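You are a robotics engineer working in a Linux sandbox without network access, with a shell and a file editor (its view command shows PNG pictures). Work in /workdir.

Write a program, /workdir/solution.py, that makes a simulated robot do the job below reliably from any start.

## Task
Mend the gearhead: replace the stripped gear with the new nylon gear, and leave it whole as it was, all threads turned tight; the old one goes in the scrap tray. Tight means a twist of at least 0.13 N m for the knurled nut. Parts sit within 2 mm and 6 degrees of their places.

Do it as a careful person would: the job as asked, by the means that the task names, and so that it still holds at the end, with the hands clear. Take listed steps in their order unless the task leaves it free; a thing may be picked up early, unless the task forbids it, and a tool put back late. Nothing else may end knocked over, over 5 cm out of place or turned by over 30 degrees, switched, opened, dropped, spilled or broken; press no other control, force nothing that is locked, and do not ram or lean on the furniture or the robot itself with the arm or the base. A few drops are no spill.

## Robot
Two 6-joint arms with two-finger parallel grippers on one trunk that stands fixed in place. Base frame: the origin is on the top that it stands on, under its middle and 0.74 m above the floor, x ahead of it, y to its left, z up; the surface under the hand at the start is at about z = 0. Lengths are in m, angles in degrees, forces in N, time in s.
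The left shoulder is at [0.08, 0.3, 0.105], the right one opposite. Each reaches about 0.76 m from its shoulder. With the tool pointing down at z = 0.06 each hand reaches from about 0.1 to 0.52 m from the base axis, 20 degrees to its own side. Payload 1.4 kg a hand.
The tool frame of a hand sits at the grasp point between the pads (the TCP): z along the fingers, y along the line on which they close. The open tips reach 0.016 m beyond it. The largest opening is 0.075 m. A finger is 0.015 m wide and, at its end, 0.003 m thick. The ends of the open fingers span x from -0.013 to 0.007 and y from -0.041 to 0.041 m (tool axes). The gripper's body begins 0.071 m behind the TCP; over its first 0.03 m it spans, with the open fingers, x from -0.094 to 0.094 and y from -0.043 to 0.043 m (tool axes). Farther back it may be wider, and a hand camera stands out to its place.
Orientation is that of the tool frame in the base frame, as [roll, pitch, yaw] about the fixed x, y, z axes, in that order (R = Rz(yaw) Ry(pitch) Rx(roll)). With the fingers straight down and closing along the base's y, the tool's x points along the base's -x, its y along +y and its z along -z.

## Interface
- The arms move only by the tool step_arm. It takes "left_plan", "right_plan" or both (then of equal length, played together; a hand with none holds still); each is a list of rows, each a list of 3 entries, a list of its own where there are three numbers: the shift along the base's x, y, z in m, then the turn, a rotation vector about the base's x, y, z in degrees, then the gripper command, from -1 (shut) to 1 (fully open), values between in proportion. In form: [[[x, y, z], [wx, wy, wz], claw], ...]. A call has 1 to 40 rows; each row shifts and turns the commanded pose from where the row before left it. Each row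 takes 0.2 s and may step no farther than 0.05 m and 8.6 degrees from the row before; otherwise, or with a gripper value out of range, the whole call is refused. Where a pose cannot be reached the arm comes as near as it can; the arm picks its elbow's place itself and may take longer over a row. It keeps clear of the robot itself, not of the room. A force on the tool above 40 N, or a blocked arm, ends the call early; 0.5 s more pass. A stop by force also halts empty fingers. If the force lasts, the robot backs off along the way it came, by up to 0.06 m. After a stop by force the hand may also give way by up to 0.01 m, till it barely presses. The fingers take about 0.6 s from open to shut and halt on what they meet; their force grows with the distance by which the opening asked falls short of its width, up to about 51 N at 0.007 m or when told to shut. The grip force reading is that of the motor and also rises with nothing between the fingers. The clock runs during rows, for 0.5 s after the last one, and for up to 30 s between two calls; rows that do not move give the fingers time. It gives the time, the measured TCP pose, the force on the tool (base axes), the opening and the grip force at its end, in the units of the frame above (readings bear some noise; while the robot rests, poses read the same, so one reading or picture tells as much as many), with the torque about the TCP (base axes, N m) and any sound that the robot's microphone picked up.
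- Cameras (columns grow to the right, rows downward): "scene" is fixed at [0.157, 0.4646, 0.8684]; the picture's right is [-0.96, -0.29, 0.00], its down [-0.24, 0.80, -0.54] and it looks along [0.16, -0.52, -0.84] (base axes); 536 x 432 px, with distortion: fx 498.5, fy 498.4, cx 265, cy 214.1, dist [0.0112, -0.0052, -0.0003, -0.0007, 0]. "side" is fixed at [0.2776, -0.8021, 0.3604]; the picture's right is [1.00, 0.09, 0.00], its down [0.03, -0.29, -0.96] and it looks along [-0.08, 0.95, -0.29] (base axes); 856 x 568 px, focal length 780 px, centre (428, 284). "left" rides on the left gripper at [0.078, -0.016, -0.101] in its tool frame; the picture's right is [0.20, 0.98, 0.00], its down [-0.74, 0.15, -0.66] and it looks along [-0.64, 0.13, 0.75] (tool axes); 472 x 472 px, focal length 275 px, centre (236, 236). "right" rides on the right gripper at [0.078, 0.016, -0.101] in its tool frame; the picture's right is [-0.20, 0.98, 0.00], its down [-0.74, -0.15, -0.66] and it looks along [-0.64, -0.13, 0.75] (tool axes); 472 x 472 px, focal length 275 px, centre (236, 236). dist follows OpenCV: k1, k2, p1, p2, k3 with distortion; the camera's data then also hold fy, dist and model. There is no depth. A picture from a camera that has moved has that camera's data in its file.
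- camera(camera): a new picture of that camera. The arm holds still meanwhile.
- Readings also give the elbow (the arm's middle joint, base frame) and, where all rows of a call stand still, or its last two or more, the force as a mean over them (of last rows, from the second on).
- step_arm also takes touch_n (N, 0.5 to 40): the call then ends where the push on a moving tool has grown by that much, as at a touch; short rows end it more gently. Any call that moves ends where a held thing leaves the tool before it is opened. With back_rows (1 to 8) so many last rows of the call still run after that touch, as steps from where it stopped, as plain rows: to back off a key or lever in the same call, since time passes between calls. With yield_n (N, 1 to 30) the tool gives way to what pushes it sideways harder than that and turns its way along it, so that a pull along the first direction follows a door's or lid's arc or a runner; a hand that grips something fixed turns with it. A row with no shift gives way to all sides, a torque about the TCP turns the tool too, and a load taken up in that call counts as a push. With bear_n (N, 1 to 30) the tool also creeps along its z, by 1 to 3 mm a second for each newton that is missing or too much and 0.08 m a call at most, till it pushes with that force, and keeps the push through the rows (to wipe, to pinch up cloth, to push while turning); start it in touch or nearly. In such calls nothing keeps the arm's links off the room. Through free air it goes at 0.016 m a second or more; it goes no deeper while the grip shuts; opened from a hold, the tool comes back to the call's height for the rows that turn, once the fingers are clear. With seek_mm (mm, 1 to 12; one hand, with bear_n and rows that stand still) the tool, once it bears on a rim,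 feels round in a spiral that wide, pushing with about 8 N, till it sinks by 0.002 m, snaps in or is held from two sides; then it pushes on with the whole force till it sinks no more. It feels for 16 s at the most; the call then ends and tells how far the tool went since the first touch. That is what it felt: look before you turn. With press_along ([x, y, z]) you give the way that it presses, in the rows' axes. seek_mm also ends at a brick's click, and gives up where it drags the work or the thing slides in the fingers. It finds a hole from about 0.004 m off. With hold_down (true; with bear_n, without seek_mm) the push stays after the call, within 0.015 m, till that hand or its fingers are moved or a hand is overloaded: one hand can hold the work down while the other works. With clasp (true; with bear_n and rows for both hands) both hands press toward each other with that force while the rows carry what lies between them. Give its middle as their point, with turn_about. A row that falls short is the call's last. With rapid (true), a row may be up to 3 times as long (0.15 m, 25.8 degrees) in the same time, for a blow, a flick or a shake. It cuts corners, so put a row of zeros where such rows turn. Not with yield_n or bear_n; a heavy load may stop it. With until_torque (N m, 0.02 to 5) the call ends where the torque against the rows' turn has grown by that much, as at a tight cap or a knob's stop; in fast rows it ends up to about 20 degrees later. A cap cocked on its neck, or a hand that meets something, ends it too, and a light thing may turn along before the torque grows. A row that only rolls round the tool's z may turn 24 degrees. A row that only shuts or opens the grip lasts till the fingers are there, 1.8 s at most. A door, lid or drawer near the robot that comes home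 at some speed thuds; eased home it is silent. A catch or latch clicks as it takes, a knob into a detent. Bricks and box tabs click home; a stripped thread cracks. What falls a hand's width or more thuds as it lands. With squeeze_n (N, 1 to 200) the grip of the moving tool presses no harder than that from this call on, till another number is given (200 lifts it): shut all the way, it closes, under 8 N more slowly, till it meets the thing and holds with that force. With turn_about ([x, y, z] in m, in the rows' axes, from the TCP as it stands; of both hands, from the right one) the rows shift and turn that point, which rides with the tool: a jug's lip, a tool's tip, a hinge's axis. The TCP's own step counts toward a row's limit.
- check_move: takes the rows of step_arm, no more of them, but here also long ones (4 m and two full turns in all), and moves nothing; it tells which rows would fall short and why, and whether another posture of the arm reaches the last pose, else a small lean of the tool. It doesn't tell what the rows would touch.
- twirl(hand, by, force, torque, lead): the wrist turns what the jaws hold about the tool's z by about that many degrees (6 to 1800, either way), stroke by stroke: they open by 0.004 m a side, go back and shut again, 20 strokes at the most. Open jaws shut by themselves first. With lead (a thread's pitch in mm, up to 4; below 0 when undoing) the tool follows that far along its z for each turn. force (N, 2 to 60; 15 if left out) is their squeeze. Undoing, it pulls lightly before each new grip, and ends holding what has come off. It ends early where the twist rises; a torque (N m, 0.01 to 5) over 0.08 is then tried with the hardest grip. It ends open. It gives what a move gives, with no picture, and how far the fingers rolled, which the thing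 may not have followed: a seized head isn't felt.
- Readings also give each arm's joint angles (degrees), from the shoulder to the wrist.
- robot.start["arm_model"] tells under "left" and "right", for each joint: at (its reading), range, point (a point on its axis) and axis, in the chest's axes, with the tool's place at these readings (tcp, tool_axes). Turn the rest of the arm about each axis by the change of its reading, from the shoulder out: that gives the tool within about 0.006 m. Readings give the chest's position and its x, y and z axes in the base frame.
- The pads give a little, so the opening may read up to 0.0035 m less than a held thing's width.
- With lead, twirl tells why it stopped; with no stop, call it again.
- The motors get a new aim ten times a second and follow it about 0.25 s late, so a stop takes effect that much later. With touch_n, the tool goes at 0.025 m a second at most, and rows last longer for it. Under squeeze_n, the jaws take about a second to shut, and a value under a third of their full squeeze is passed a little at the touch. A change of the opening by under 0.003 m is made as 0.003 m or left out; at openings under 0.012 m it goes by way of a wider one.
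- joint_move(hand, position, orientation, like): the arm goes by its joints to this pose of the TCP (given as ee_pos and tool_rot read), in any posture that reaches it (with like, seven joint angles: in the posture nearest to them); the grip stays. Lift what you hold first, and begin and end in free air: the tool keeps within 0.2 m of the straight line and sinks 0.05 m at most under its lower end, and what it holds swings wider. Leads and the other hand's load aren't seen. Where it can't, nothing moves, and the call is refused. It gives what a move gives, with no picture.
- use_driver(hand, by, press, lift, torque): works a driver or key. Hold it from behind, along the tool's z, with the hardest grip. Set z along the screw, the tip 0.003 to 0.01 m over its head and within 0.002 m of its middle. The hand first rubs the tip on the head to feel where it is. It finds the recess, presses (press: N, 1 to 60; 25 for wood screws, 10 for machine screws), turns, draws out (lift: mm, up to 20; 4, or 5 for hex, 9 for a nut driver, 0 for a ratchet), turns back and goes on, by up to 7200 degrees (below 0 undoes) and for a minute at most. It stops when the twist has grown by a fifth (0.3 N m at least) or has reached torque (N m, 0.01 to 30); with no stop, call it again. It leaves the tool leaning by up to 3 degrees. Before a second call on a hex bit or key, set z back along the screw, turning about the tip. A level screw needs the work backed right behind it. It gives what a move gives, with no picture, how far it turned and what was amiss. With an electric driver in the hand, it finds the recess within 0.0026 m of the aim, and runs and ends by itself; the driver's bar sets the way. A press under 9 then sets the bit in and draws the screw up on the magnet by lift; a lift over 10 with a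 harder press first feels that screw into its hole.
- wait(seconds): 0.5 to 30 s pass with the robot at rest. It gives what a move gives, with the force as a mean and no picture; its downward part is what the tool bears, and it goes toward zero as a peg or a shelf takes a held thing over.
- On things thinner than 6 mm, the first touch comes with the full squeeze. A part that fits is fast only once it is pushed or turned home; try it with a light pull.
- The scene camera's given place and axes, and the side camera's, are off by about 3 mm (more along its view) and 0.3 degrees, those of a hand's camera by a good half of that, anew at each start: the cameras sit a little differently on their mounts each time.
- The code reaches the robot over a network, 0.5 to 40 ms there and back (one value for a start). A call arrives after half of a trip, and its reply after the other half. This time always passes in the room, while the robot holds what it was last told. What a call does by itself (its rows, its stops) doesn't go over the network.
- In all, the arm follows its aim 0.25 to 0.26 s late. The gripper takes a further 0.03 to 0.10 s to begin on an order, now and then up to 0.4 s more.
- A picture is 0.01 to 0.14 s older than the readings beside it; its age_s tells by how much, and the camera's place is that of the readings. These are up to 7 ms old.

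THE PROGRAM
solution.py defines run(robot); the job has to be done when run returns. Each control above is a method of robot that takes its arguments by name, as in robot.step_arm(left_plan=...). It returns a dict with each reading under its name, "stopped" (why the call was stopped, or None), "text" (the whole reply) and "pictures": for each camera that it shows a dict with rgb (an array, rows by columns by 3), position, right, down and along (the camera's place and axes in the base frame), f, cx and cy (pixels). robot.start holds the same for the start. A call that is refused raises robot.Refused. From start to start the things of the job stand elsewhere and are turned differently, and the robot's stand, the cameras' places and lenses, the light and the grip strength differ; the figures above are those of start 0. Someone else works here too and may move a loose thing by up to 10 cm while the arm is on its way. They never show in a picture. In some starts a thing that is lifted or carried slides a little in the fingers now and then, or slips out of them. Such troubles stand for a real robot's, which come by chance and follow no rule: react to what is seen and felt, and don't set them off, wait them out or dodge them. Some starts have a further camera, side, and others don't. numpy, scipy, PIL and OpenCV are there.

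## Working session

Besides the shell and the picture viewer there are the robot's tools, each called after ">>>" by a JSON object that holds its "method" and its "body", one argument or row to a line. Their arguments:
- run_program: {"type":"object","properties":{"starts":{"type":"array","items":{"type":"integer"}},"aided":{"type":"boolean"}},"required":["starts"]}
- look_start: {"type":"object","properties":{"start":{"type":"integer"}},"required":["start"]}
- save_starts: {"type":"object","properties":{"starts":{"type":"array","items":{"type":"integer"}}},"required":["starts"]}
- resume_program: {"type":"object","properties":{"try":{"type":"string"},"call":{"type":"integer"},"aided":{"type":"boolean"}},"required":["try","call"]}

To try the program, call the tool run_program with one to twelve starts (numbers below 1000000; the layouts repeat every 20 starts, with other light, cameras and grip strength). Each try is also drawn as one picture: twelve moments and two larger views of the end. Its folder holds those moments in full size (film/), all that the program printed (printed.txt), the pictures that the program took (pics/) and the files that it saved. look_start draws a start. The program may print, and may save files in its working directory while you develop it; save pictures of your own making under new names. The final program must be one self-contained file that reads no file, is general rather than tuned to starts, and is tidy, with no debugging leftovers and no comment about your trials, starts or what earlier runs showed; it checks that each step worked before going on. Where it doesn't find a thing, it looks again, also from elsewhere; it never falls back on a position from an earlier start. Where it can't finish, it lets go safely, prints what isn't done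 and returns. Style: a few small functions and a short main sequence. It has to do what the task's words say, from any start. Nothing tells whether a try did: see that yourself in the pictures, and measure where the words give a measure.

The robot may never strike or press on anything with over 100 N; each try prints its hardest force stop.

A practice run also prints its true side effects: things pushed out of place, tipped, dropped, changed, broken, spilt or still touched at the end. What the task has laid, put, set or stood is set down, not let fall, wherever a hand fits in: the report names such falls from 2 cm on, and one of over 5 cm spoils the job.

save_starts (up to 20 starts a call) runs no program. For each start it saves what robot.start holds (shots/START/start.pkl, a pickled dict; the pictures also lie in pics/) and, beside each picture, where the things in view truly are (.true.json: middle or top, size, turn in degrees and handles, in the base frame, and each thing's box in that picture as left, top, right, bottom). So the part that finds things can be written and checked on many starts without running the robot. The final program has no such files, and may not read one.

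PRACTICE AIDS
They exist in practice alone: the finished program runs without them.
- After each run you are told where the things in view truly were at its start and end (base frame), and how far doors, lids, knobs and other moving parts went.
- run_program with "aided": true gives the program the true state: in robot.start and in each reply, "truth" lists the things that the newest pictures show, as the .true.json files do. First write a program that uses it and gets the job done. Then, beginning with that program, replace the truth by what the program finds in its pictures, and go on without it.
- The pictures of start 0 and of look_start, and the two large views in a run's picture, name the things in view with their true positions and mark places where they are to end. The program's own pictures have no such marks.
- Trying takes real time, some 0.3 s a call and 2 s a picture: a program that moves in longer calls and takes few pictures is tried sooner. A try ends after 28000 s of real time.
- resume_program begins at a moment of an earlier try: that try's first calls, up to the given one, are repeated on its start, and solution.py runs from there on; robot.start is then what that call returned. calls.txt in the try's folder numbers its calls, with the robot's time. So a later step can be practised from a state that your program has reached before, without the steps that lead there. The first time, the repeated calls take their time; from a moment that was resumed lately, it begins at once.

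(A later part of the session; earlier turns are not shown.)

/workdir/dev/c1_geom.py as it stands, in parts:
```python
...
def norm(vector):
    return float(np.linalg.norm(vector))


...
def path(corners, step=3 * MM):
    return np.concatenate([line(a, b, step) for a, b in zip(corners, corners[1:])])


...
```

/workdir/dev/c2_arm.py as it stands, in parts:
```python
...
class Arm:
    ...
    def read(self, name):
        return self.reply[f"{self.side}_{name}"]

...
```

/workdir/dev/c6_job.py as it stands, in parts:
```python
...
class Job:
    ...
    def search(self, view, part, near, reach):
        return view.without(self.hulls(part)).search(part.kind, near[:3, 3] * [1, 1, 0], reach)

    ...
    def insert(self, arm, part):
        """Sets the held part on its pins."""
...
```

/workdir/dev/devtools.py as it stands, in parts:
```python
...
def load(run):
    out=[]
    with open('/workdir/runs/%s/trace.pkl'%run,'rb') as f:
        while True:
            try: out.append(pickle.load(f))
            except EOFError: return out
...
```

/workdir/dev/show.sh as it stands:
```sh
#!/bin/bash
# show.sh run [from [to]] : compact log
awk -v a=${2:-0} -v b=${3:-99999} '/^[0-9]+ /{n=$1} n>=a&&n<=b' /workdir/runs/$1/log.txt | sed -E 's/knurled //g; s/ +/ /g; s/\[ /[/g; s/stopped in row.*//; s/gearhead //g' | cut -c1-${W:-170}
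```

```bash
cd /workdir/dev; cat > tw2.py <<'E'
import sys; sys.path.insert(0,'/workdir/dev')
import re,numpy as np,devtools
for run in sys.argv[1:]:
    tr=devtools.load(run); L=open('/workdir/runs/%s/log.txt'%run).read().split('\n'); n=0; ser=[]; on=False
    for l in L:
        m=re.match(r'(\d+) ',l)
        if m: n=int(m.group(1))
        if '=====' in l: on='put on nut' in l; ser=[]
        if on and '# turn' in l:
            r=tr[n][2]; side='left' if 'left_plan' in tr[n][1] else 'right'; p=np.array(r[side+'_ee_pos'])
            nuts=[t for t in r['truth'] if t['name'].endswith('nut')]; t=min(nuts,key=lambda t:np.linalg.norm(np.array(t['centre'])[:2]-p[:2]))
            ser.append('%d:%.1f/%.2f'%(t['yaw'],-float(l.split()[3]),r[side+'_moment'][2]))
        if on and '# tight' in l: print(run[4:],side[0],*ser[-8:],l.split()[2:])
E
python3 tw2.py 014_start{44,35,47,50,41,58,45}; grep -h "# turn" ../runs/014_start44/log.txt | head -3;  W=150 ./show.sh 014_start44 14 30
```

```text
start44 r -163:0.8/0.05 176:0.5/0.06 156:0.6/0.05 143:0.2/0.06 124:0.6/0.08 105:1.3/0.21 97:2.5/0.25 94:3.0/0.15 ['1920.48', '2.21']
start44 r -153:0.6/0.04 -173:0.7/0.06 167:0.7/0.01 155:0.3/0.06 134:0.0/0.05 115:1.1/0.14 97:2.6/0.24 94:3.2/0.21 ['1920.0', '2.49']
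start44 l -164:0.5/0.03 176:0.7/0.04 157:0.4/0.00 144:0.4/0.08 124:-0.1/0.11 105:1.2/0.16 89:2.6/0.32 87:3.2/0.48 ['1918.67', '2.61']
start44 l -156:0.5/0.01 -176:-0.1/-0.02 164:0.3/0.02 151:-0.1/0.07 132:0.2/0.07 113:1.6/0.13 101:2.0/0.25 95:3.0/0.40 ['1915.73', '2.48']
start35 r -161:0.6/0.03 179:0.4/0.02 159:0.3/0.04 147:0.4/0.05 128:0.6/0.07 108:1.4/0.21 93:2.6/0.38 90:2.9/0.30 ['1916.89', '2.19']
start35 r -162:0.6/0.06 178:0.4/0.02 159:0.7/0.03 146:0.4/0.03 126:0.4/0.08 107:1.4/0.21 91:2.2/0.28 86:3.1/0.43 ['1919.77', '2.44']
start35 l -164:0.4/0.06 177:0.5/0.06 157:0.5/0.07 145:0.1/0.09 125:0.3/0.07 106:1.0/0.17 89:2.7/0.35 87:3.0/0.33 ['1920.0', '2.34']
start35 l -153:0.6/0.06 -173:0.8/0.04 167:0.2/0.06 155:0.1/0.07 135:0.2/0.05 115:1.0/0.15 98:2.4/0.32 95:3.0/0.30 ['1919.47', '2.51']
start47 r 161:0.7/0.06 141:0.5/0.05 129:0.6/0.09 110:0.4/0.12 92:1.8/0.13 85:2.1/0.25 80:2.6/0.27 77:3.0/0.35 ['1919.98', '2.39']
start47 r -168:0.6/0.07 172:0.6/0.08 152:0.5/0.05 139:-0.0/0.01 119:0.5/0.06 100:1.7/0.17 89:2.5/0.21 86:3.3/0.28 ['1912.29', '2.66']
start47 r -162:1.0/0.07 178:0.4/0.11 158:0.4/0.04 145:0.2/0.03 126:0.5/0.10 109:1.4/0.17 97:2.6/0.29 94:2.9/0.20 ['1917.97', '2.12']
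start47 r -161:0.7/0.07 180:0.5/0.05 159:0.2/0.04 148:0.2/0.04 129:0.6/0.09 109:1.1/0.16 91:2.6/0.33 89:3.0/0.28 ['1920.0', '2.31']
start50 r -165:0.7/0.06 174:0.6/0.07 154:0.6/0.07 142:0.5/0.07 123:1.2/0.09 104:1.6/0.22 93:2.1/0.12 91:3.2/0.24 ['1925.37', '2.18']
start50 r -164:0.8/0.02 176:1.1/0.02 156:1.1/0.08 144:1.0/0.03 124:0.3/0.09 106:1.4/0.21 93:2.5/0.27 90:3.0/0.26 ['1919.84', '2.1']
start50 l -179:0.6/0.04 161:0.5/0.07 149:0.5/0.03 130:0.7/0.07 110:1.7/0.26 98:2.3/0.27 92:2.6/0.20 90:3.4/0.35 ['1919.8', '2.69']
start50 l -163:0.3/0.03 178:0.8/0.05 157:0.5/0.04 146:0.4/0.07 126:0.5/0.06 107:1.3/0.11 92:2.7/0.39 89:3.1/0.28 ['1917.83', '2.34']
start41 r -161:0.5/0.06 180:0.8/0.04 160:0.8/0.08 148:0.5/0.08 127:0.4/0.07 109:1.3/0.13 90:2.9/0.37 87:3.0/0.25 ['1920.0', '2.1']
start41 r -143:0.6/0.04 -163:0.8/0.04 177:0.9/0.05 157:0.6/0.00 145:0.3/0.04 125:0.3/0.02 106:1.5/0.17 93:2.8/0.25 ['1911.18', '2.12']
start41 r 158:0.4/0.04 140:0.3/0.07 121:0.7/0.06 102:1.4/0.18 92:2.4/0.34 91:2.0/0.17 91:2.1/0.23 90:3.1/0.21 ['1929.58', '2.52']
start41 r 170:0.7/0.03 149:0.5/0.04 137:0.5/0.03 118:0.6/0.07 99:1.5/0.22 91:2.1/0.23 91:2.3/0.14 88:3.0/0.19 ['1925.43', '2.33']
start58 r 172:0.7/0.00 151:0.3/0.03 139:0.4/0.03 121:0.6/0.02 101:1.3/0.18 90:2.0/0.25 90:2.3/0.15 90:2.9/0.22 ['1922.89', '2.36']
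start58 r -161:0.8/0.06 179:0.2/0.04 159:0.2/0.05 147:0.3/0.07 128:0.7/0.07 109:1.4/0.17 96:2.6/0.33 93:2.9/0.25 ['1915.68', '2.27']
start58 l -147:0.5/0.06 -167:0.8/0.05 173:0.4/0.08 153:0.2/0.03 142:0.6/0.04 122:0.4/0.09 104:1.4/0.22 90:2.8/0.31 ['1911.78', '2.16']
start58 l -164:0.4/0.06 176:0.6/0.05 156:0.3/0.01 144:-0.1/0.01 125:0.3/0.05 106:1.2/0.11 91:2.5/0.34 88:2.8/0.26 ['1918.52', '2.17']
start45 r -167:0.6/0.04 172:-0.4/0.07 152:-0.0/0.08 140:-0.2/0.03 121:0.7/0.14 102:1.6/0.17 91:2.4/0.37 91:2.6/0.21 ['1911.53', '2.19']
start45 r -161:0.7/0.08 178:0.2/0.05 158:0.2/0.03 146:-0.3/0.02 127:0.3/0.02 108:1.2/0.21 98:2.0/0.20 93:2.7/0.26 ['1919.28', '2.22']
start45 r -161:0.3/0.07 179:0.3/0.02 159:0.2/0.06 147:-0.0/0.03 128:0.8/0.13 109:1.5/0.14 96:2.2/0.29 92:2.9/0.44 ['1914.37', '2.36']
start45 r -159:0.4/0.03 -179:0.6/0.05 161:0.2/0.02 148:-0.0/0.01 129:0.3/0.09 110:1.2/0.17 96:2.0/0.24 92:2.5/0.41 ['1915.82', '2.11']
  # turn 232.0 0.65 [-0.3   0.24 -1.05] [ 0.41  0.05 -2.65]
  # turn 464.0 0.64 [0.25 0.63 2.66] [ 1.39 -0.05 -0.7 ]
  # turn 696.0 0.43 [1.16 0.62 0.7 ] [1.65 0.26 0.09]
14 step r n9 d[4.7 339. 0. ] w[-0. -0.1 65. ] g75.0 -> t17/42 [264.5 8.6 127.2] F [-2.1, -4.6, -2.5] Mz 0.01 o75.1 gf0 
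15 camera right
 # locate share 0.98 n 368 [-8. -7.2 -5.6 22.6 -23.8 30.3] 368
 # at [-6.75 -4.02 124.18]
16 step r n6 d[6.8 2.5 2.1] w[-0.4 1.9 78.6] g75.0 -> t21/50 [271.7 10.8 126.4] F [-1.5, -3.2, -1.3] Mz -0.04 o75.1 gf0 
17 camera right
 # locate share 0.95 n 340 [-1. 0.9 -0.2 -1. 1.2 2.8] 341
 # at [-0.96 -0.84 123.99]
18 step r n10 d[1.4 2.9 0.3] w[-1.6 -1.1 -160. ] g75.0 -> t24/56 [271.2 14.9 126.6] F [-0.9, -2.1, -1.1] Mz 0.0 o75.1 gf0 
19 camera right
 # locate share 0.97 n 389 [0.3 -0.6 0.5 1.1 -1.8 3.6] 390
 # at [-2.32 0.35 124.75]
 # survey new gear 0.9995002 [89.01 -8.04 0. ]
 # survey scrap tray 0.9988108 [386.43 340.7 0. ]
===== take off nut
20 step r n4 d[-19.4 -58.4 -1.8] w[-0.9 -0.6 -39.2] g27.5 -> t27/64 [254.1 -42.3 125.2] F [1.2, 1.3, 0.7] Mz 0.01 o27.4 gf0 
21 camera right
 # locate share 0.98 n 237 [-0.9 0.4 0.7 2.3 -1.1 1.9] 237
 # at [-20.59 -56.6 125.01]
22 step r n1 d[0.8 -2.3 -25.5] w[-0.1 0.1 -0.5] g27.5 -> t28/67 [253.9 -46.4 99.5] F [3.0, 1.8, 1.2] Mz 0.01 o27.4 gf0 
23 camera right
 # locate share 0.97 n 207 [-0.3 -0.1 0.3 0.2 0.8 -0.2] 207
 # at [-21.32 -60.84 99.45]
24 step r n3 d[1.6 2. -25. ] w[0.2 -0.2 -0.1] g27.5 -> t29/71 [255.3 -43.2 77.7] F [-0.3, 0.1, 1.0] Mz 0.0 o27.4 gf0 
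25 step r n1 d[-0.2 0.1 -2.3] w[-0.1 0.1 0.1] g27.5 -> t30/72 [255.3 -43.4 75.5] F [0.2, 1.3, 0.9] Mz 0.01 o27.4 gf0 
26 step r n12 d[0.4 -3. 0.1] w[4.8 3.2 232.2] g0.0 -> t33/84 [255.3 -47.1 76.6] F [0.4, 1.6, 4.0] Mz -0.07 o17.4 gf51 
 truth: nut [250, -39, 60] t0 y142 | nut [251, 79, 60] t0 y-90 | nut [290, -39, 60] t0 y-90
 # turn 232.0 0.65 [-0.3 0.24 -1.05] [0.41 0.05 -2.65]
27 step r n2 d[0. 0. 14.] w[0. 0. 0.] g0.0 -> t34/90 [255.5 -48.8 76.6] F [-2.0, -4.5, -7.9] Mz -0.03 o17.4 gf51 
 truth: nut [251, -39, 60] t0 y142
 # pull -0.05
28 step r n1 d[0. 0. -14.] w[0. 0. 0.] g0.0 -> t35/93 [256.1 -47.7 76.4] F [0.7, 1.2, 5.5] Mz -0.05 o17.4 gf51 
29 step r n12 d[-0.5 3.3 -0.4] w[-4.7 -3.2 -231.9] g27.5 -> t39/100 [254.7 -43.9 71.9] F [-1.0, -0.8, -1.0] Mz 0.03 o27.4 gf0 
 truth: nut [250, -39, 60] t0 y142
30 step r n12 d[1.5 -3.4 3. ] w[4.7 3.2 231.9] g0.0 -> t42/115 [254.6 -47.4 73.5] F [1.9, 2.5, 0.6] Mz -0.04 o17.0 gf51 
 truth: nut [250, -39, 61] t0 y12
 # turn 464.0 0.64 [0.25 0.63 2.66] [1.39 -0.05 -0.7 ]
```

```bash
cd /workdir/dev; for r in 006_start7 007_start7 008_start7 009_start7 010_start7 010_start2; do echo $r; python3 - $r <<'E'
import sys,devtools,numpy as np
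tr=devtools.load(sys.argv[1]); last=None; out=[]
for i,(n,kw,r) in enumerate(tr):
    if not r.get('truth') or n!='step_arm': continue
    side='left' if 'left_plan' in kw else 'right'; p=np.array(r[side+'_ee_pos'])
    nuts=[t for t in r['truth'] if t['name'].endswith('nut')]
    if not nuts: continue
    t=min(nuts,key=lambda t:np.linalg.norm(np.array(t['centre'])[:2]-p[:2]))
    w=round(sum(x[1][2] for x in kw[side+'_plan']))
    if np.linalg.norm(np.array(t['centre'])[:2]-p[:2])<.015 and (t['yaw'],t['centre'][2])!=last: out.append('%d:w%d y%d z%d'%(i,w,t['yaw'],t['centre'][2]*1000)); last=(t['yaw'],t['centre'][2])
print(' | '.join(out)[:1500])
E
done; python3 - <<'E'
import devtools
tr=devtools.load('014_start44'); print([t for t in tr[0][2]['truth'] if 'nut' in t['name']][0]); print([t for t in tr[-1][2]['truth'] if 'nut' in t['name']][0])
E
```

```text
006_start7
3:w34 y-90 z60 | 18:w40 y-51 z60 | 19:w40 y-11 z60 | 20:w40 y30 z60 | 21:w40 y70 z60 | 22:w40 y111 z60 | 27:w200 y-53 z61 | 32:w200 y146 z61 | 37:w200 y-15 z62 | 42:w200 y-180 z62 | 47:w200 y20 z63
007_start7
3:w34 y-90 z60 | 18:w40 y-51 z60 | 19:w40 y-11 z60 | 20:w40 y30 z60 | 21:w40 y70 z60 | 22:w40 y111 z60 | 27:w200 y-53 z61 | 32:w200 y146 z61 | 37:w200 y-15 z62 | 42:w200 y-180 z62 | 47:w200 y20 z63 | 52:w200 y-142 z63 | 58:w200 y57 z64 | 64:w200 y-104 z64 | 70:w200 y94 z65 | 71:w0 y94 z71 | 73:w0 y94 z92
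008_start7
3:w34 y-90 z60 | 18:w40 y-51 z60 | 19:w40 y-11 z60 | 20:w40 y30 z60 | 21:w40 y70 z60 | 22:w40 y111 z60 | 27:w200 y-53 z61 | 32:w200 y146 z61 | 37:w200 y-15 z62 | 42:w200 y-180 z62 | 47:w200 y20 z63 | 52:w200 y-142 z63 | 58:w200 y57 z64 | 64:w200 y-104 z64 | 70:w200 y94 z65 | 71:w0 y94 z71 | 73:w0 y94 z92 | 75:w0 y94 z74 | 76:w0 y95 z71 | 80:w0 y95 z70 | 83:w0 y95 z71 | 84:w0 y94 z72 | 85:w0 y95 z72 | 87:w0 y95 z71 | 89:w0 y95 z70 | 90:w0 y95 z67 | 91:w0 y95 z65 | 92:w-200 y-105 z65 | 98:w-200 y56 z64 | 102:w-200 y-142 z64 | 106:w-200 y19 z63 | 110:w-200 y-178 z62 | 114:w-200 y-18 z62 | 118:w-200 y144 z61 | 122:w-200 y-53 z61 | 126:w-50 y-102 z61 | 127:w-50 y-151 z61 | 128:w-50 y159 z60 | 129:w-50 y108 z60 | 133:w-50 y61 z60 | 134:w-50 y11 z60 | 135:w-50 y-38 z60 | 136:w-50 y-86 z60 | 140:w-50 y-135 z60 | 141:w-50 y-158 z60 | 142:w-50 y-163 z60 | 145:w201 y-161 z60 | 147:w-50 y-175 z59 | 152:w200 y-174 z59 | 154:w-50 y-176 z59 | 155:w-50 y-177 z59
009_start7
3:w34 y-90 z60 | 24:w4 y-87 z60 | 25:w4 y-83 z60 | 26:w4 y-79 z60 | 27:w4 y-75 z60 | 28:w4 y-71 z60 | 29:w4 y-67 z60 | 30:w4 y-63 z60 | 31:w4 y-59 z60 | 32:w4 y-55 z60 | 33:w4 y-51 z60 | 34:w4 y-48 z60 | 35:w4 y-44 z60 | 36:w4 y-40 z60 | 37:w4 y-36 z60 | 38:w4 y-32 z60 | 39:w-4 y-34 z60 | 40:w-4 y-38 z60 | 41:w-4 y-42 z60 | 42:w-4 y-46 z60 | 43:w-4 y-50 z60 | 44:w-4 y-54 z60 | 45:w-4 y-58 z60 | 46:w-4 y-62 z60 | 47:w-4 y-66 z60 | 48:w-4 y-70 z60 | 49:w-4 y-74 z60 | 50:w-4 y-78 z60 | 51:w-4 y-82 z60 | 52:w-4 y-86 z60 | 53:w-4 y-90 z60 | 54:w-4 y-93 z60 | 55:w-4 y-97 z60 | 56:w-4 y-101 z59 | 57:w-4 y-105 z59 | 58:w-4 y-108 z59 | 59:w-4 y-112 z59 | 60:w-4 y-116 z59 | 61:w-4 y-119 z59 | 62:w-4 y-122 z59 | 63:w-4 y-125 z59 | 64:w-4 y-128 z59 | 65:w-4 y-130 z59 | 71:w-4 y-131 z59 | 75:w-4 y-132 z59
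010_start7
7:w42 y-90 z60 | 18:w232 y140 z60 | 19:w0 y12 z61 | 20:w0 y-115 z61 | 21:w0 y115 z62 | 22:w0 y-15 z63 | 23:w0 y-143 z63 | 24:w0 y88 z64 | 25:w0 y-42 z65 | 26:w0 y-170 z72 | 27:w-69 y121 z110 | 29:w0 y121 z22 | 30:w0 y121 z7 | 32:w30 y-90 z60 | 38:w232 y141 z60 | 39:w0 y11 z61 | 40:w0 y-116 z61 | 41:w0 y116 z62 | 42:w0 y-15 z63 | 43:w0 y-142 z63 | 44:w0 y90 z64 | 45:w0 y-39 z65 | 46:w0 y-168 z72 | 47:w-118 y74 z111 | 49:w0 y74 z23 | 50:w0 y74 z7 | 54:w-196 y-90 z60 | 59:w232 y142 z60 | 60:w0 y13 z61 | 61:w0 y-118 z61 | 62:w0 y114 z62 | 63:w0 y-14 z63 | 64:w0 y-144 z63 | 65:w0 y88 z64 | 66:w0 y-39 z65 | 67:w0 y-167 z70
010_start2
7:w51 y-90 z60 | 18:w232 y142 z60 | 19:w0 y13 z61 | 20:w0 y-116 z61 | 21:w0 y114 z62 | 22:w0 y-14 z63 | 23:w0 y-142 z63 | 24:w0 y87 z64 | 25:w0 y-40 z65 | 26:w0 y-168 z70 | 27:w-86 y106 z110 | 29:w0 y106 z22 | 30:w0 y106 z7 | 32:w46 y-90 z60 | 39:w232 y140 z60 | 40:w0 y14 z61 | 41:w0 y-114 z61 | 42:w0 y117 z62 | 43:w0 y-12 z63 | 44:w0 y-139 z63 | 45:w0 y93 z64 | 46:w0 y-37 z65 | 47:w0 y-164 z73 | 48:w-93 y103 z113 | 50:w0 y103 z24 | 51:w0 y103 z8 | 52:w-1 y103 z7 | 54:w-56 y-90 z60 | 65:w232 y141 z60 | 66:w0 y14 z61 | 67:w0 y-116 z61 | 68:w0 y114 z62 | 69:w0 y-14 z63 | 70:w0 y-142 z63 | 71:w0 y87 z64 | 72:w0 y-40 z65 | 73:w0 y-166 z72 | 74:w0 y-164 z65 | 75:w0 y71 z71 | 76:w0 y74 z69 | 77:w0 y77 z67 | 78:w0 y-62 z72
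{'name': 'knurled nut', 'centre': [0.25, 0.079, 0.06], 'size': [0.019, 0.019, 0.013], 'yaw': -90.0, 'tilt': 0, 'foot_top_z': [0.053, 0.066]}
{'name': 'knurled nut', 'centre': [0.251, 0.079, 0.059], 'size': [0.019, 0.019, 0.013], 'yaw': 87.0, 'tilt': 0, 'foot_top_z': [0.053, 0.066]}
```

```bash
cd /workdir/dev; cat > tw3.py <<'E'
import sys,devtools,numpy as np
tr=devtools.load(sys.argv[1]); last=None; out=[]
for i,(n,kw,r) in enumerate(tr):
    if not r.get('truth') or n!='step_arm' or i<int(sys.argv[2]): continue
    side='left' if 'left_plan' in kw else 'right'; p=np.array(r[side+'_ee_pos'])
    nuts=[t for t in r['truth'] if t['name'].endswith('nut')]
    if not nuts: continue
    t=min(nuts,key=lambda t:np.linalg.norm(np.array(t['centre'])[:2]-p[:2]))
    w=round(sum(x[1][2] for x in kw[side+'_plan']))
    if np.linalg.norm(np.array(t['centre'])[:2]-p[:2])<.015 and (t['yaw'],t['centre'][2])!=last: out.append('%d:w%d y%d z%d'%(i,w,t['yaw'],t['centre'][2]*1000)); last=(t['yaw'],t['centre'][2])
print(' | '.join(out)[:int(sys.argv[3])])
E
python3 tw3.py 014_start44 450 2300; python3 tw3.py 013_start20 400 1000
```

```text
454:w-60 y58 z7 | 463:w139 y-163 z109 | 465:w0 y-162 z74 | 466:w0 y-162 z70 | 467:w0 y-163 z69 | 470:w0 y-163 z68 | 472:w0 y-164 z66 | 474:w0 y-164 z67 | 477:w0 y-164 z69 | 481:w0 y-164 z68 | 482:w0 y-164 z67 | 483:w0 y-164 z66 | 484:w0 y-164 z65 | 490:w-232 y-36 z64 | 492:w0 y-37 z64 | 495:w-232 y93 z63 | 496:w232 y92 z63 | 497:w-232 y-138 z63 | 499:w-232 y-10 z62 | 501:w-232 y118 z61 | 503:w-232 y-113 z61 | 505:w-232 y15 z60 | 507:w-20 y-4 z60 | 508:w-20 y-24 z60 | 509:w-20 y-44 z60 | 510:w-19 y-63 z60 | 511:w-20 y-83 z60 | 512:w-20 y-103 z60 | 513:w-20 y-124 z60 | 514:w-20 y-143 z60 | 515:w-20 y-163 z60 | 516:w-20 y176 z60 | 517:w-20 y156 z60 | 518:w-13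 y143 z60 | 520:w-20 y124 z60 | 521:w-20 y105 z59 | 522:w-19 y97 z59 | 523:w-5 y94 z59 | 526:w-63 y81 z7 | 535:w119 y-160 z108 | 537:w1 y-160 z76 | 538:w0 y-159 z71 | 539:w0 y-159 z69 | 541:w0 y-160 z67 | 542:w0 y-160 z68 | 546:w0 y-160 z69 | 549:w0 y-160 z67 | 550:w0 y-160 z68 | 551:w0 y-159 z66 | 552:w0 y-158 z65 | 557:w-232 y-29 z64 | 558:w0 y-28 z64 | 562:w-232 y100 z63 | 563:w232 y102 z63 | 564:w-232 y-130 z63 | 566:w-232 y-1 z62 | 568:w-232 y128 z62 | 570:w-232 y-105 z61 | 572:w-232 y24 z60 | 574:w-20 y5 z60 | 575:w-20 y-15 z60 | 576:w-20 y-34 z60 | 577:w-20 y-54 z60 | 578:w-20 y-74 z60 | 579:w-20 y-94 z60 | 580:w-20 y-114 z60 | 581:w-20 y-133 z60 | 582:w-20 y-153 z60 | 583:w-20 y-173 z60 | 584:w-20 y167 z60 | 585:w-12 y155 z60 | 587:w-20 y134 z60 | 588:w-20 y115 z59 | 589:w-20 y97 z59 | 590:w-4 y94 z59 | 594:w-38 y101 z7 | 601:w0 y102 z7 | 603:w94 y-164 z108 | 605:w0 y-163 z75 | 606:w0 y-163 z69 | 609:w0 y-164 z68 | 610:w0 y-163 z67 | 611:w0 y-163 z68 | 615:w0 y-163 z69 | 617:w0 y-163 z68 | 619:w0 y-163 z66 | 621:w0 y-163 z65 | 627:w-232 y-34 z64 | 632:w-232 y93 z63 | 634:w-232 y-139 z63 | 636:w-232 y-10 z62 | 638:w-232 y118 z61 | 640:w-232 y-115 z61 | 642:w-232 y13 z60 | 644:w-20 y-6 z60 | 645:w-20 y-26 z60 | 646:w-20 y-46 z60 | 647:w-20 y-65 z60 | 648:w-19 y-84 z60 | 649:w-20 y-104 z60 | 650:w-20 y-124 z60 | 651:w-20 y-144 z60 | 652:w-20 y-164 z60 | 653:w-20 y176 z60 | 654:w-20 y157 z60 | 655:w-13 y144 z60 | 657:w-20 y124 z60 | 658:w-20 y105 z59 | 659:w-19 y89 z59 | 660:w-4 y87 z59 | 663:w-80 y57 z7 | 670:w0 y58 z7 | 672:w145 y-158 z108 | 674:w1 y-157 z76 | 675:w0 y-156 z70 | 678:w0 y-156 z69 | 679:w
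400:w0 y-167 z65 | 401:w0 y-166 z65 | 403:w0 y-167 z65 | 407:w0 y-167 z66 | 410:w0 y-167 z69 | 411:w0 y-167 z71 | 412:w0 y-167 z69 | 413:w0 y-167 z67 | 415:w0 y-167 z66 | 416:w0 y-167 z65 | 422:w-231 y-38 z64 | 427:w-232 y89 z64 | 429:w-232 y-142 z63 | 431:w-232 y-13 z63 | 432:w232 y-12 z63 | 433:w-232 y115 z62 | 435:w-232 y-117 z61 | 437:w-232 y11 z61 | 439:w-20 y-8 z61 | 440:w-20 y-27 z61 | 441:w-20 y-47 z60 | 442:w-20 y-67 z60 | 443:w-20 y-87 z60 | 444:w-20 y-107 z60 | 445:w-20 y-127 z60 | 446:w-20 y-146 z60 | 447:w-20 y-166 z60 | 448:w-20 y174 z60 | 449:w-20 y154 z60 | 450:w-12 y142 z60 | 452:w-20 y122 z60 | 453:w-20 y102 z60 | 454:w-20 y82 z60 | 455:w-20 y62 z60 | 456:w-20 y41 z60 | 457:w-20 y21 z60 | 458:w-20 y1 z60 | 459:w-20 y-19 z60 | 460:w-20 y-38 z59 | 461:w-19 y-56 z59 | 462:w-9 y-64 z59 | 464:w2 y-65 z59 | 466:w74 y63 z7 | 473:w0 y62 z7 | 474:w131 y-167 z108 | 476:w1 y-167 z74 | 477:w0 y-167 z69 | 478:w0 y-166 z69 | 480:w0 y-167 z69 | 482:w0 y-167 z70 | 487:w0 y-167 z68 | 
```

```bash
cd /workdir/dev; cat > stat.py.txt <<'E'
E
rm stat.py.txt; cat > weak.py <<'E'
import sys,re,numpy as np
for run in sys.argv[1:]:
    L=open('/workdir/runs/%s/log.txt'%run).read().split('\n'); n=0; step=''; out=[]; n0=0; miss=0; loc=[]; hold=[]; ev=[]
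    for l in L+['===== end']:
        m=re.match(r'(\d+) ',l)
        if m: n=int(m.group(1))
        if l.startswith('====='):
            if step: out.append('%s:%d%s'%(step,n-n0,'/m%d'%miss if miss else ''))
            step=''.join(w[:3] for w in l.split()[2:4]); n0=n; miss=0
        if '# miss' in l: miss+=1
        m=re.search(r'# (\D+) share ([\d.]+) n (\d+)',l)
        if m:
            t,s,c=m.group(1),float(m.group(2)),int(m.group(3))
            if (t=='locate' and s<.62 and c>30) or (t not in('locate',) and s<.68) or 'JOLT' in l or t=='slid': ev.append('%d %s %.2f/%d%s'%(n,t,s,c,' JOLT' if 'JOLT' in l else ''))
        if re.search('MISHAP|TROUBLE|# hunt|0.13 ',l) and '#' in l[:4] and '# turn' not in l and re.search('MISHAP|TROUBLE|# hunt|# search',l): ev.append('%d %s'%(n,l.strip()[2:60]))
    print(run,*out); print('    ',' | '.join(ev))
E
python3 weak.py 014_start{44,35,47,50,41,58,45,57}
```

```text
014_start44 offnut:51 offnut:51 offnut:51 offnut:52 offcov:20 offout:20 offstr:43 onnew:68/m3 onout:33/m2 oncov:45/m3 onnut:72/m3 onnut:67/m3 onnut:70/m3 onnut:72/m3
     111 hold 0.67/16 | 473 hold 0.58/14 | 473 slid 0.58/14 | 478 hold 0.67/16 | 540 hold 0.62/15 | 545 hold 0.62/15 | 547 hold 0.58/14 | 547 slid 0.58/14 | 613 hold 0.61/14 | 618 hold 0.61/14
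014_start35 offnut:52 offnut:51 offnut:53 offnut:50 offcov:20 offout:22 offstr:45 onnew:42/m3 onout:45/m3 oncov:47/m3 onnut:74/m3 onnut:66/m2 onnut:70/m3 onnut:75/m3
     23 locate 0.95/201 JOLT | 255 hold 0.67/76 | 419 locate 0.97/89 JOLT | 466 hold 0.67/16 | 531 hold 0.67/16 | 600 locate 0.77/171 JOLT | 666 hold 0.61/14 | 672 hold 0.58/14 | 672 slid 0.56/14 | 677 hold 0.67/16 | 682 hold 0.58/14 | 682 slid 0.54/13
014_start47 offnut:50 offnut:50 offnut:51 offnut:50 offcov:20 offout:21 offstr:44 onnew:48/m3 onout:38/m2 oncov:41/m1 onnut:75/m3 onnut:72/m3 onnut:74/m3 onnut:64/m2
     522 hold 0.62/15 | 657 locate 0.98/80 JOLT
014_start50 offnut:50 offnut:51 offnut:51 offnut:52 offcov:22 offout:23 offstr:44 onnew:49/m3 onout:40/m3 oncov:51/m3 onnut:74/m3 onnut:64/m2 onnut:69/m3 onnut:73/m3
     60 hold 0.62/15 | 71 locate 0.96/223 JOLT | 232 hold 0.31/40 | 232 slid 0.81/102 | 276 hold 0.67/98 | 472 hold 0.67/16 | 477 hold 0.67/16 | 606 hold 0.58/14 | 606 slid 0.57/13 | 611 hold 0.58/14 | 611 slid 0.57/13 | 611 locate 0.96/145 JOLT | 613 hold 0.57/13 | 613 slid 0.57/13 | 669 hold 0.65/15 | 675 hold 0.65/15 | 677 hold 0.62/15 | 682 hold 0.65/15
014_start41 offnut:52 offnut:50 offnut:50 offnut:52 offcov:20 offout:21 offstr:43 onnew:35/m1 onout:47/m2 oncov:53/m3 onnut:69/m3 onnut:65/m3 onnut:71/m3 onnut:72/m3
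     6 gearhead 0.63/292 | 6 gearhead 0.63/290 | 310 locate 1.00/28 JOLT | 354 MISHAP the output gear has slipped from the fingers | 592 hold 0.62/15 | 597 hold 0.62/15 | 600 hold 0.62/15
014_start58 offnut:50 offnut:51 offnut:53 offnut:51 offcov:21 offout:22 offstr:44 onnew:76/m6 onout:32/m2 oncov:51/m3 onnut:70/m3 onnut:72/m3 onnut:72/m3 onnut:60/m1
     487 hold 0.60/15 | 495 hold 0.64/16 | 563 hold 0.62/15
014_start45 offnut:51 offnut:52 offnut:51 offnut:52 offcov:22 offout:22 offstr:45 onnew:49/m3 onout:38/m3 oncov:45/m2 onnut:60/m1 onnut:73/m3 onnut:73/m3 onnut:76/m3
     23 locate 0.94/246 JOLT | 594 locate 0.93/174 JOLT
014_start57 offnut:50 offnut:51 offnut:51 offnut:51 offcov:20 offout:20 offstr:45 onnew:44/m3 onout:36/m2 oncov:50/m3 onnut:32
     23 locate 0.86/211 JOLT | 60 hold 0.61/14 | 110 hold 0.67/16 | 286 locate 0.76/235 JOLT | 368 hold 0.65/73 | 441 search nut 0.13 0.9364594 | 444 MISHAP the right hand was stopped on its way | 449 MISHAP the right hand was stopped on its way | 454 MISHAP the right hand was stopped on its way | 459 MISHAP the right hand was stopped on its way | 464 MISHAP the right hand was stopped on its way | 469 MISHAP the right hand was stopped on its way
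```

```bash
cd /workdir/dev; cat > slide.py <<'E'
"""true movement of held parts in the fingers (against readings), and the measured holds"""
import sys,re,numpy as np
for run in sys.argv[1:]:
    L=open('/workdir/runs/%s/log.txt'%run).read().split('\n'); n=0; step=''; ser=[]; print(run)
    for l in L+['===== end']:
        m=re.match(r'(\d+) ',l)
        if m: n=int(m.group(1))
        if l.startswith('====='):
            if len(ser)>1:
                a=np.array(ser); d=np.ptp(a[:,1:],axis=0)
                if d[0]>.6 or d[2]>.5 or d[3]>1.5: print('   ',step,' | '.join('%d: %.1f %.1f %.1f t%.1f'%tuple(x) for x in a))
            step=l[6:]; ser=[]
        m=re.search(r'# hold share.*?\] \[(.*?)\] \[(.*?)\]',l)
        if m: ser.append([n,*map(float,m.group(1).split()),float(m.group(2).split()[0])])
E
python3 slide.py 014_start{44,35,47,50,41,58,45,57}
```

```text
014_start44
    take off stripped gear 271: -1.3 -0.2 23.9 t0.3 | 274: -1.2 -0.3 23.9 t-0.0 | 294: -0.4 0.1 23.8 t0.1 | 296: -0.4 0.1 23.8 t0.2
    put on new gear 316: -0.4 0.0 23.9 t0.0 | 318: -0.4 0.0 23.9 t-0.1 | 339: -0.4 -0.1 22.8 t0.2 | 341: -0.4 -0.1 22.8 t0.1 | 345: -0.3 -0.2 22.8 t0.1 | 350: -0.3 -0.2 22.8 t0.0 | 355: -0.3 -0.2 22.8 t0.1 | 374: -0.4 -0.1 22.8 t0.3
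014_start35
    take off stripped gear 275: -0.3 -0.1 23.5 t0.1 | 278: -0.2 -0.1 23.5 t-0.2 | 299: -1.1 0.1 24.5 t0.0 | 301: -1.1 0.1 24.5 t0.1
014_start47
    take off stripped gear 269: -1.5 -0.2 24.5 t0.3 | 272: -1.5 -0.2 24.5 t0.3 | 292: -0.5 0.1 25.1 t-0.4 | 294: -0.4 0.1 25.1 t-0.4
    put on cover 400: -18.0 -0.1 29.2 t0.4 | 402: -18.1 -0.1 29.2 t0.4 | 406: -18.1 -0.2 29.2 t0.4 | 431: -19.0 -0.2 29.2 t0.7
014_start50
    take off cover 232: -19.0 -0.0 29.1 t-0.1 | 235: -18.6 0.1 26.5 t0.3
    take off stripped gear 276: -0.6 -0.2 24.8 t0.1 | 279: -0.6 -0.2 24.8 t0.1 | 299: 0.2 0.1 23.4 t0.1 | 301: 0.3 0.1 23.4 t-0.2
014_start41
    take off stripped gear 273: -1.4 -0.2 23.3 t-0.1 | 276: -1.3 -0.2 23.3 t-0.2 | 295: -0.0 -0.0 23.2 t0.1 | 297: -0.0 -0.1 23.2 t0.2
    put on output gear 353: 0.5 -0.2 40.7 t0.2 | 365: 0.3 -0.1 42.4 t-0.1 | 367: 0.4 -0.2 42.4 t-0.3 | 371: 0.4 -0.1 42.4 t-0.4 | 374: 0.4 -0.1 42.4 t-0.3 | 388: 0.3 -0.1 42.4 t-0.2
014_start58
    take off stripped gear 275: -1.0 -0.1 23.1 t0.1 | 278: -1.0 -0.1 23.1 t0.1 | 298: -0.4 0.1 22.9 t0.2 | 300: -0.3 0.1 22.9 t0.1
014_start45
    take off stripped gear 279: -2.0 -0.1 23.6 t0.2 | 282: -1.9 -0.1 23.6 t0.2 | 301: 0.6 -0.0 22.3 t0.0 | 303: 0.6 -0.0 22.3 t-0.2
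014_start57
```

```bash
cd /workdir/dev; W=200 ./show.sh 014_start50 223 236; python3 zoom.py ../pics/z1.png 2 ../runs/014_start50/fits/606_hold.jpg:340,380,600,600 ../runs/014_start44/fits/473_hold.jpg:340,380,600,600 ../runs/014_start35/fits/672_hold.jpg:340,380,600,600 ../runs/014_start50/fits/232_hold.jpg:200,200,800,700 2>&1 | tail -1; cat zoom.py
```

```text
223 step l n3 d[0.4 0.3 29.9] w[0. -0. 0.] g27.5 -> t370/981 [183.8 88.4 46.3] F [-0.5, -1.4, -0.6] Mz 0.0 o27.2 gf0 
=== checkpoint 03 after call 223
===== take off cover
224 step l n9 d[85. 241.6 73. ] w[0.8 1.4 84. ] g27.5 -> t372/985 [267.2 329. 121.7] F [-2.0, -0.9, -0.6] Mz -0.05 o27.2 gf0 
225 step r n9 d[3.9 332. 1.1] w[1.4 -1.1 98.3] g75.0 -> t375/988 [267.5 2.7 125.6] F [-1.0, -2.9, -2.0] Mz -0.03 o74.7 gf0 
226 camera right
 # locate share 0.90 n 263 [-1.9 1.2 -0.1 -0.4 -0.4 0.7] 269
 # at [-2.72 -17.38 124.54]
227 step r n2 d[2.4 -0.1 -47.6] w[-0.3 0. 0.4] g75.0 -> t376/991 [269.9 3.4 80.8] F [0.0, 0.4, 0.7] Mz -0.03 o74.7 gf0 
228 camera right
 # locate share 0.75 n 220 [-0.6 0.2 -0.1 -1.1 1.4 1.8] 220
 # at [-1.42 -17.63 79.66]
229 step r n2 d[1.3 -0.1 -23.7] w[0. -0.2 -0.4] g75.0 -> t377/993 [271.5 3.2 57.1] F [0.7, 1.6, 1.4] Mz -0.03 o74.7 gf0 
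230 step r n1 d[-0. 0.1 -3. ] w[0.2 -0.1 -0.1] g75.0 -> t377/995 [271.9 4. 54.2] F [2.9, 4.6, 0.4] Mz -0.01 o74.7 gf0 
231 step r n2 d[0. 0. 0.] w[0. 0. 0.] g0.0 -> t378/997 [270.7 2.7 52.4] F [-0.62, -0.35, 0.12] Mz -0.01 o57.8 gf58 
232 camera right
 # hold share 0.31 n 40 [0.2 -0. -0. -1.3 2.9 0.7] [-18.979 -0.045 29.061] [-0.087 -0.087]
 # slid share 0.81 n 102 [-1.2 0. 1.5 -2.3 -3.5 -2.3] [-18.581 0.03 26.53 ] [0.278 -0.146]
233 step r n10 d[0.2 -0.6 45. ] w[0. -0. -0.] g0.0 -> t381/1005 [271.4 1.7 89.4] F [1.1, 1.2, -2.8] Mz 0.0 o57.8 gf60 
 truth: cover [271, 20, 77] t1 y-90
234 step r n7 d[103.8 -123.8 27.7] w[0.2 -0.5 0.1] g0.0 -> t383/1009 [372.3 -121.2 116.3] F [-1.1, 0.3, -3.6] Mz -0.02 o57.8 gf59 
 truth: cover [372, -104, 107] t1 y-90
235 camera right
 # hold share 0.96 n 121 [-0. 0. 0. -0.9 -0.5 1.5] [-18.589 0.068 26.531] [0.306 -0.198]
 # locate share 0.88 n 112 [0.4 -0.9 -0. -2. 0. -0.4] 113
 # at [102. -141.65 116.68]
 # spot [372. -104. 0.] 0 513
236 step r n4 d[4.6 0.7 -82.1] w[0.8 -1.5 0.1] g0.0 -> t385/1014 [377. -120.8 40.3] F [0.5, 0.4, -1.3] Mz 0.0 o57.8 gf59 
 truth: cover [376, -104, 31] t1 y-90
import sys,cv2,numpy as np
# zoom.py out scale file:x0,y0,x1,y1 ...
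out=sys.argv[1]; k=float(sys.argv[2]); ims=[]
for a in sys.argv[3:]:
    f,_,b=a.partition(':'); im=cv2.imread(f)
    x0,y0,x1,y1=map(int,b.split(',')) if b else (0,0,im.shape[1],im.shape[0])
    z=cv2.resize(im[y0:y1,x0:x1],None,fx=k,fy=k,interpolation=cv2.INTER_CUBIC)
    for x in range(-(-x0//20)*20,x1,20):
        X=int((x-x0+.5)*k); cv2.line(z,(X,0),(X,8),(0,0,255)); cv2.putText(z,str(x),(X-10,20),0,.35,(0,0,255))
    for y in range(-(-y0//20)*20,y1,20):
        Y=int((y-y0+.5)*k); cv2.line(z,(0,Y),(8,Y),(0,0,255)); cv2.putText(z,str(y),(10,Y+4),0,.35,(0,0,255))
    ims.append(z)
rows=[];cur=[];w=0
for z in ims:
    if cur and w+z.shape[1]>1900: rows.append(cur);cur=[];w=0
    cur.append(z);w+=z.shape[1]
rows.append(cur)
def cat(r):
    h=max(z.shape[0] for z in r); return np.hstack([np.pad(z,((0,h-z.shape[0]),(0,0),(0,0))) for z in r])
rows=[cat(r) for r in rows]; w=max(r.shape[1] for r in rows)
cv2.imwrite(out,np.vstack([np.pad(r,((0,0),(0,w-r.shape[1]),(0,0))) for r in rows]))
```

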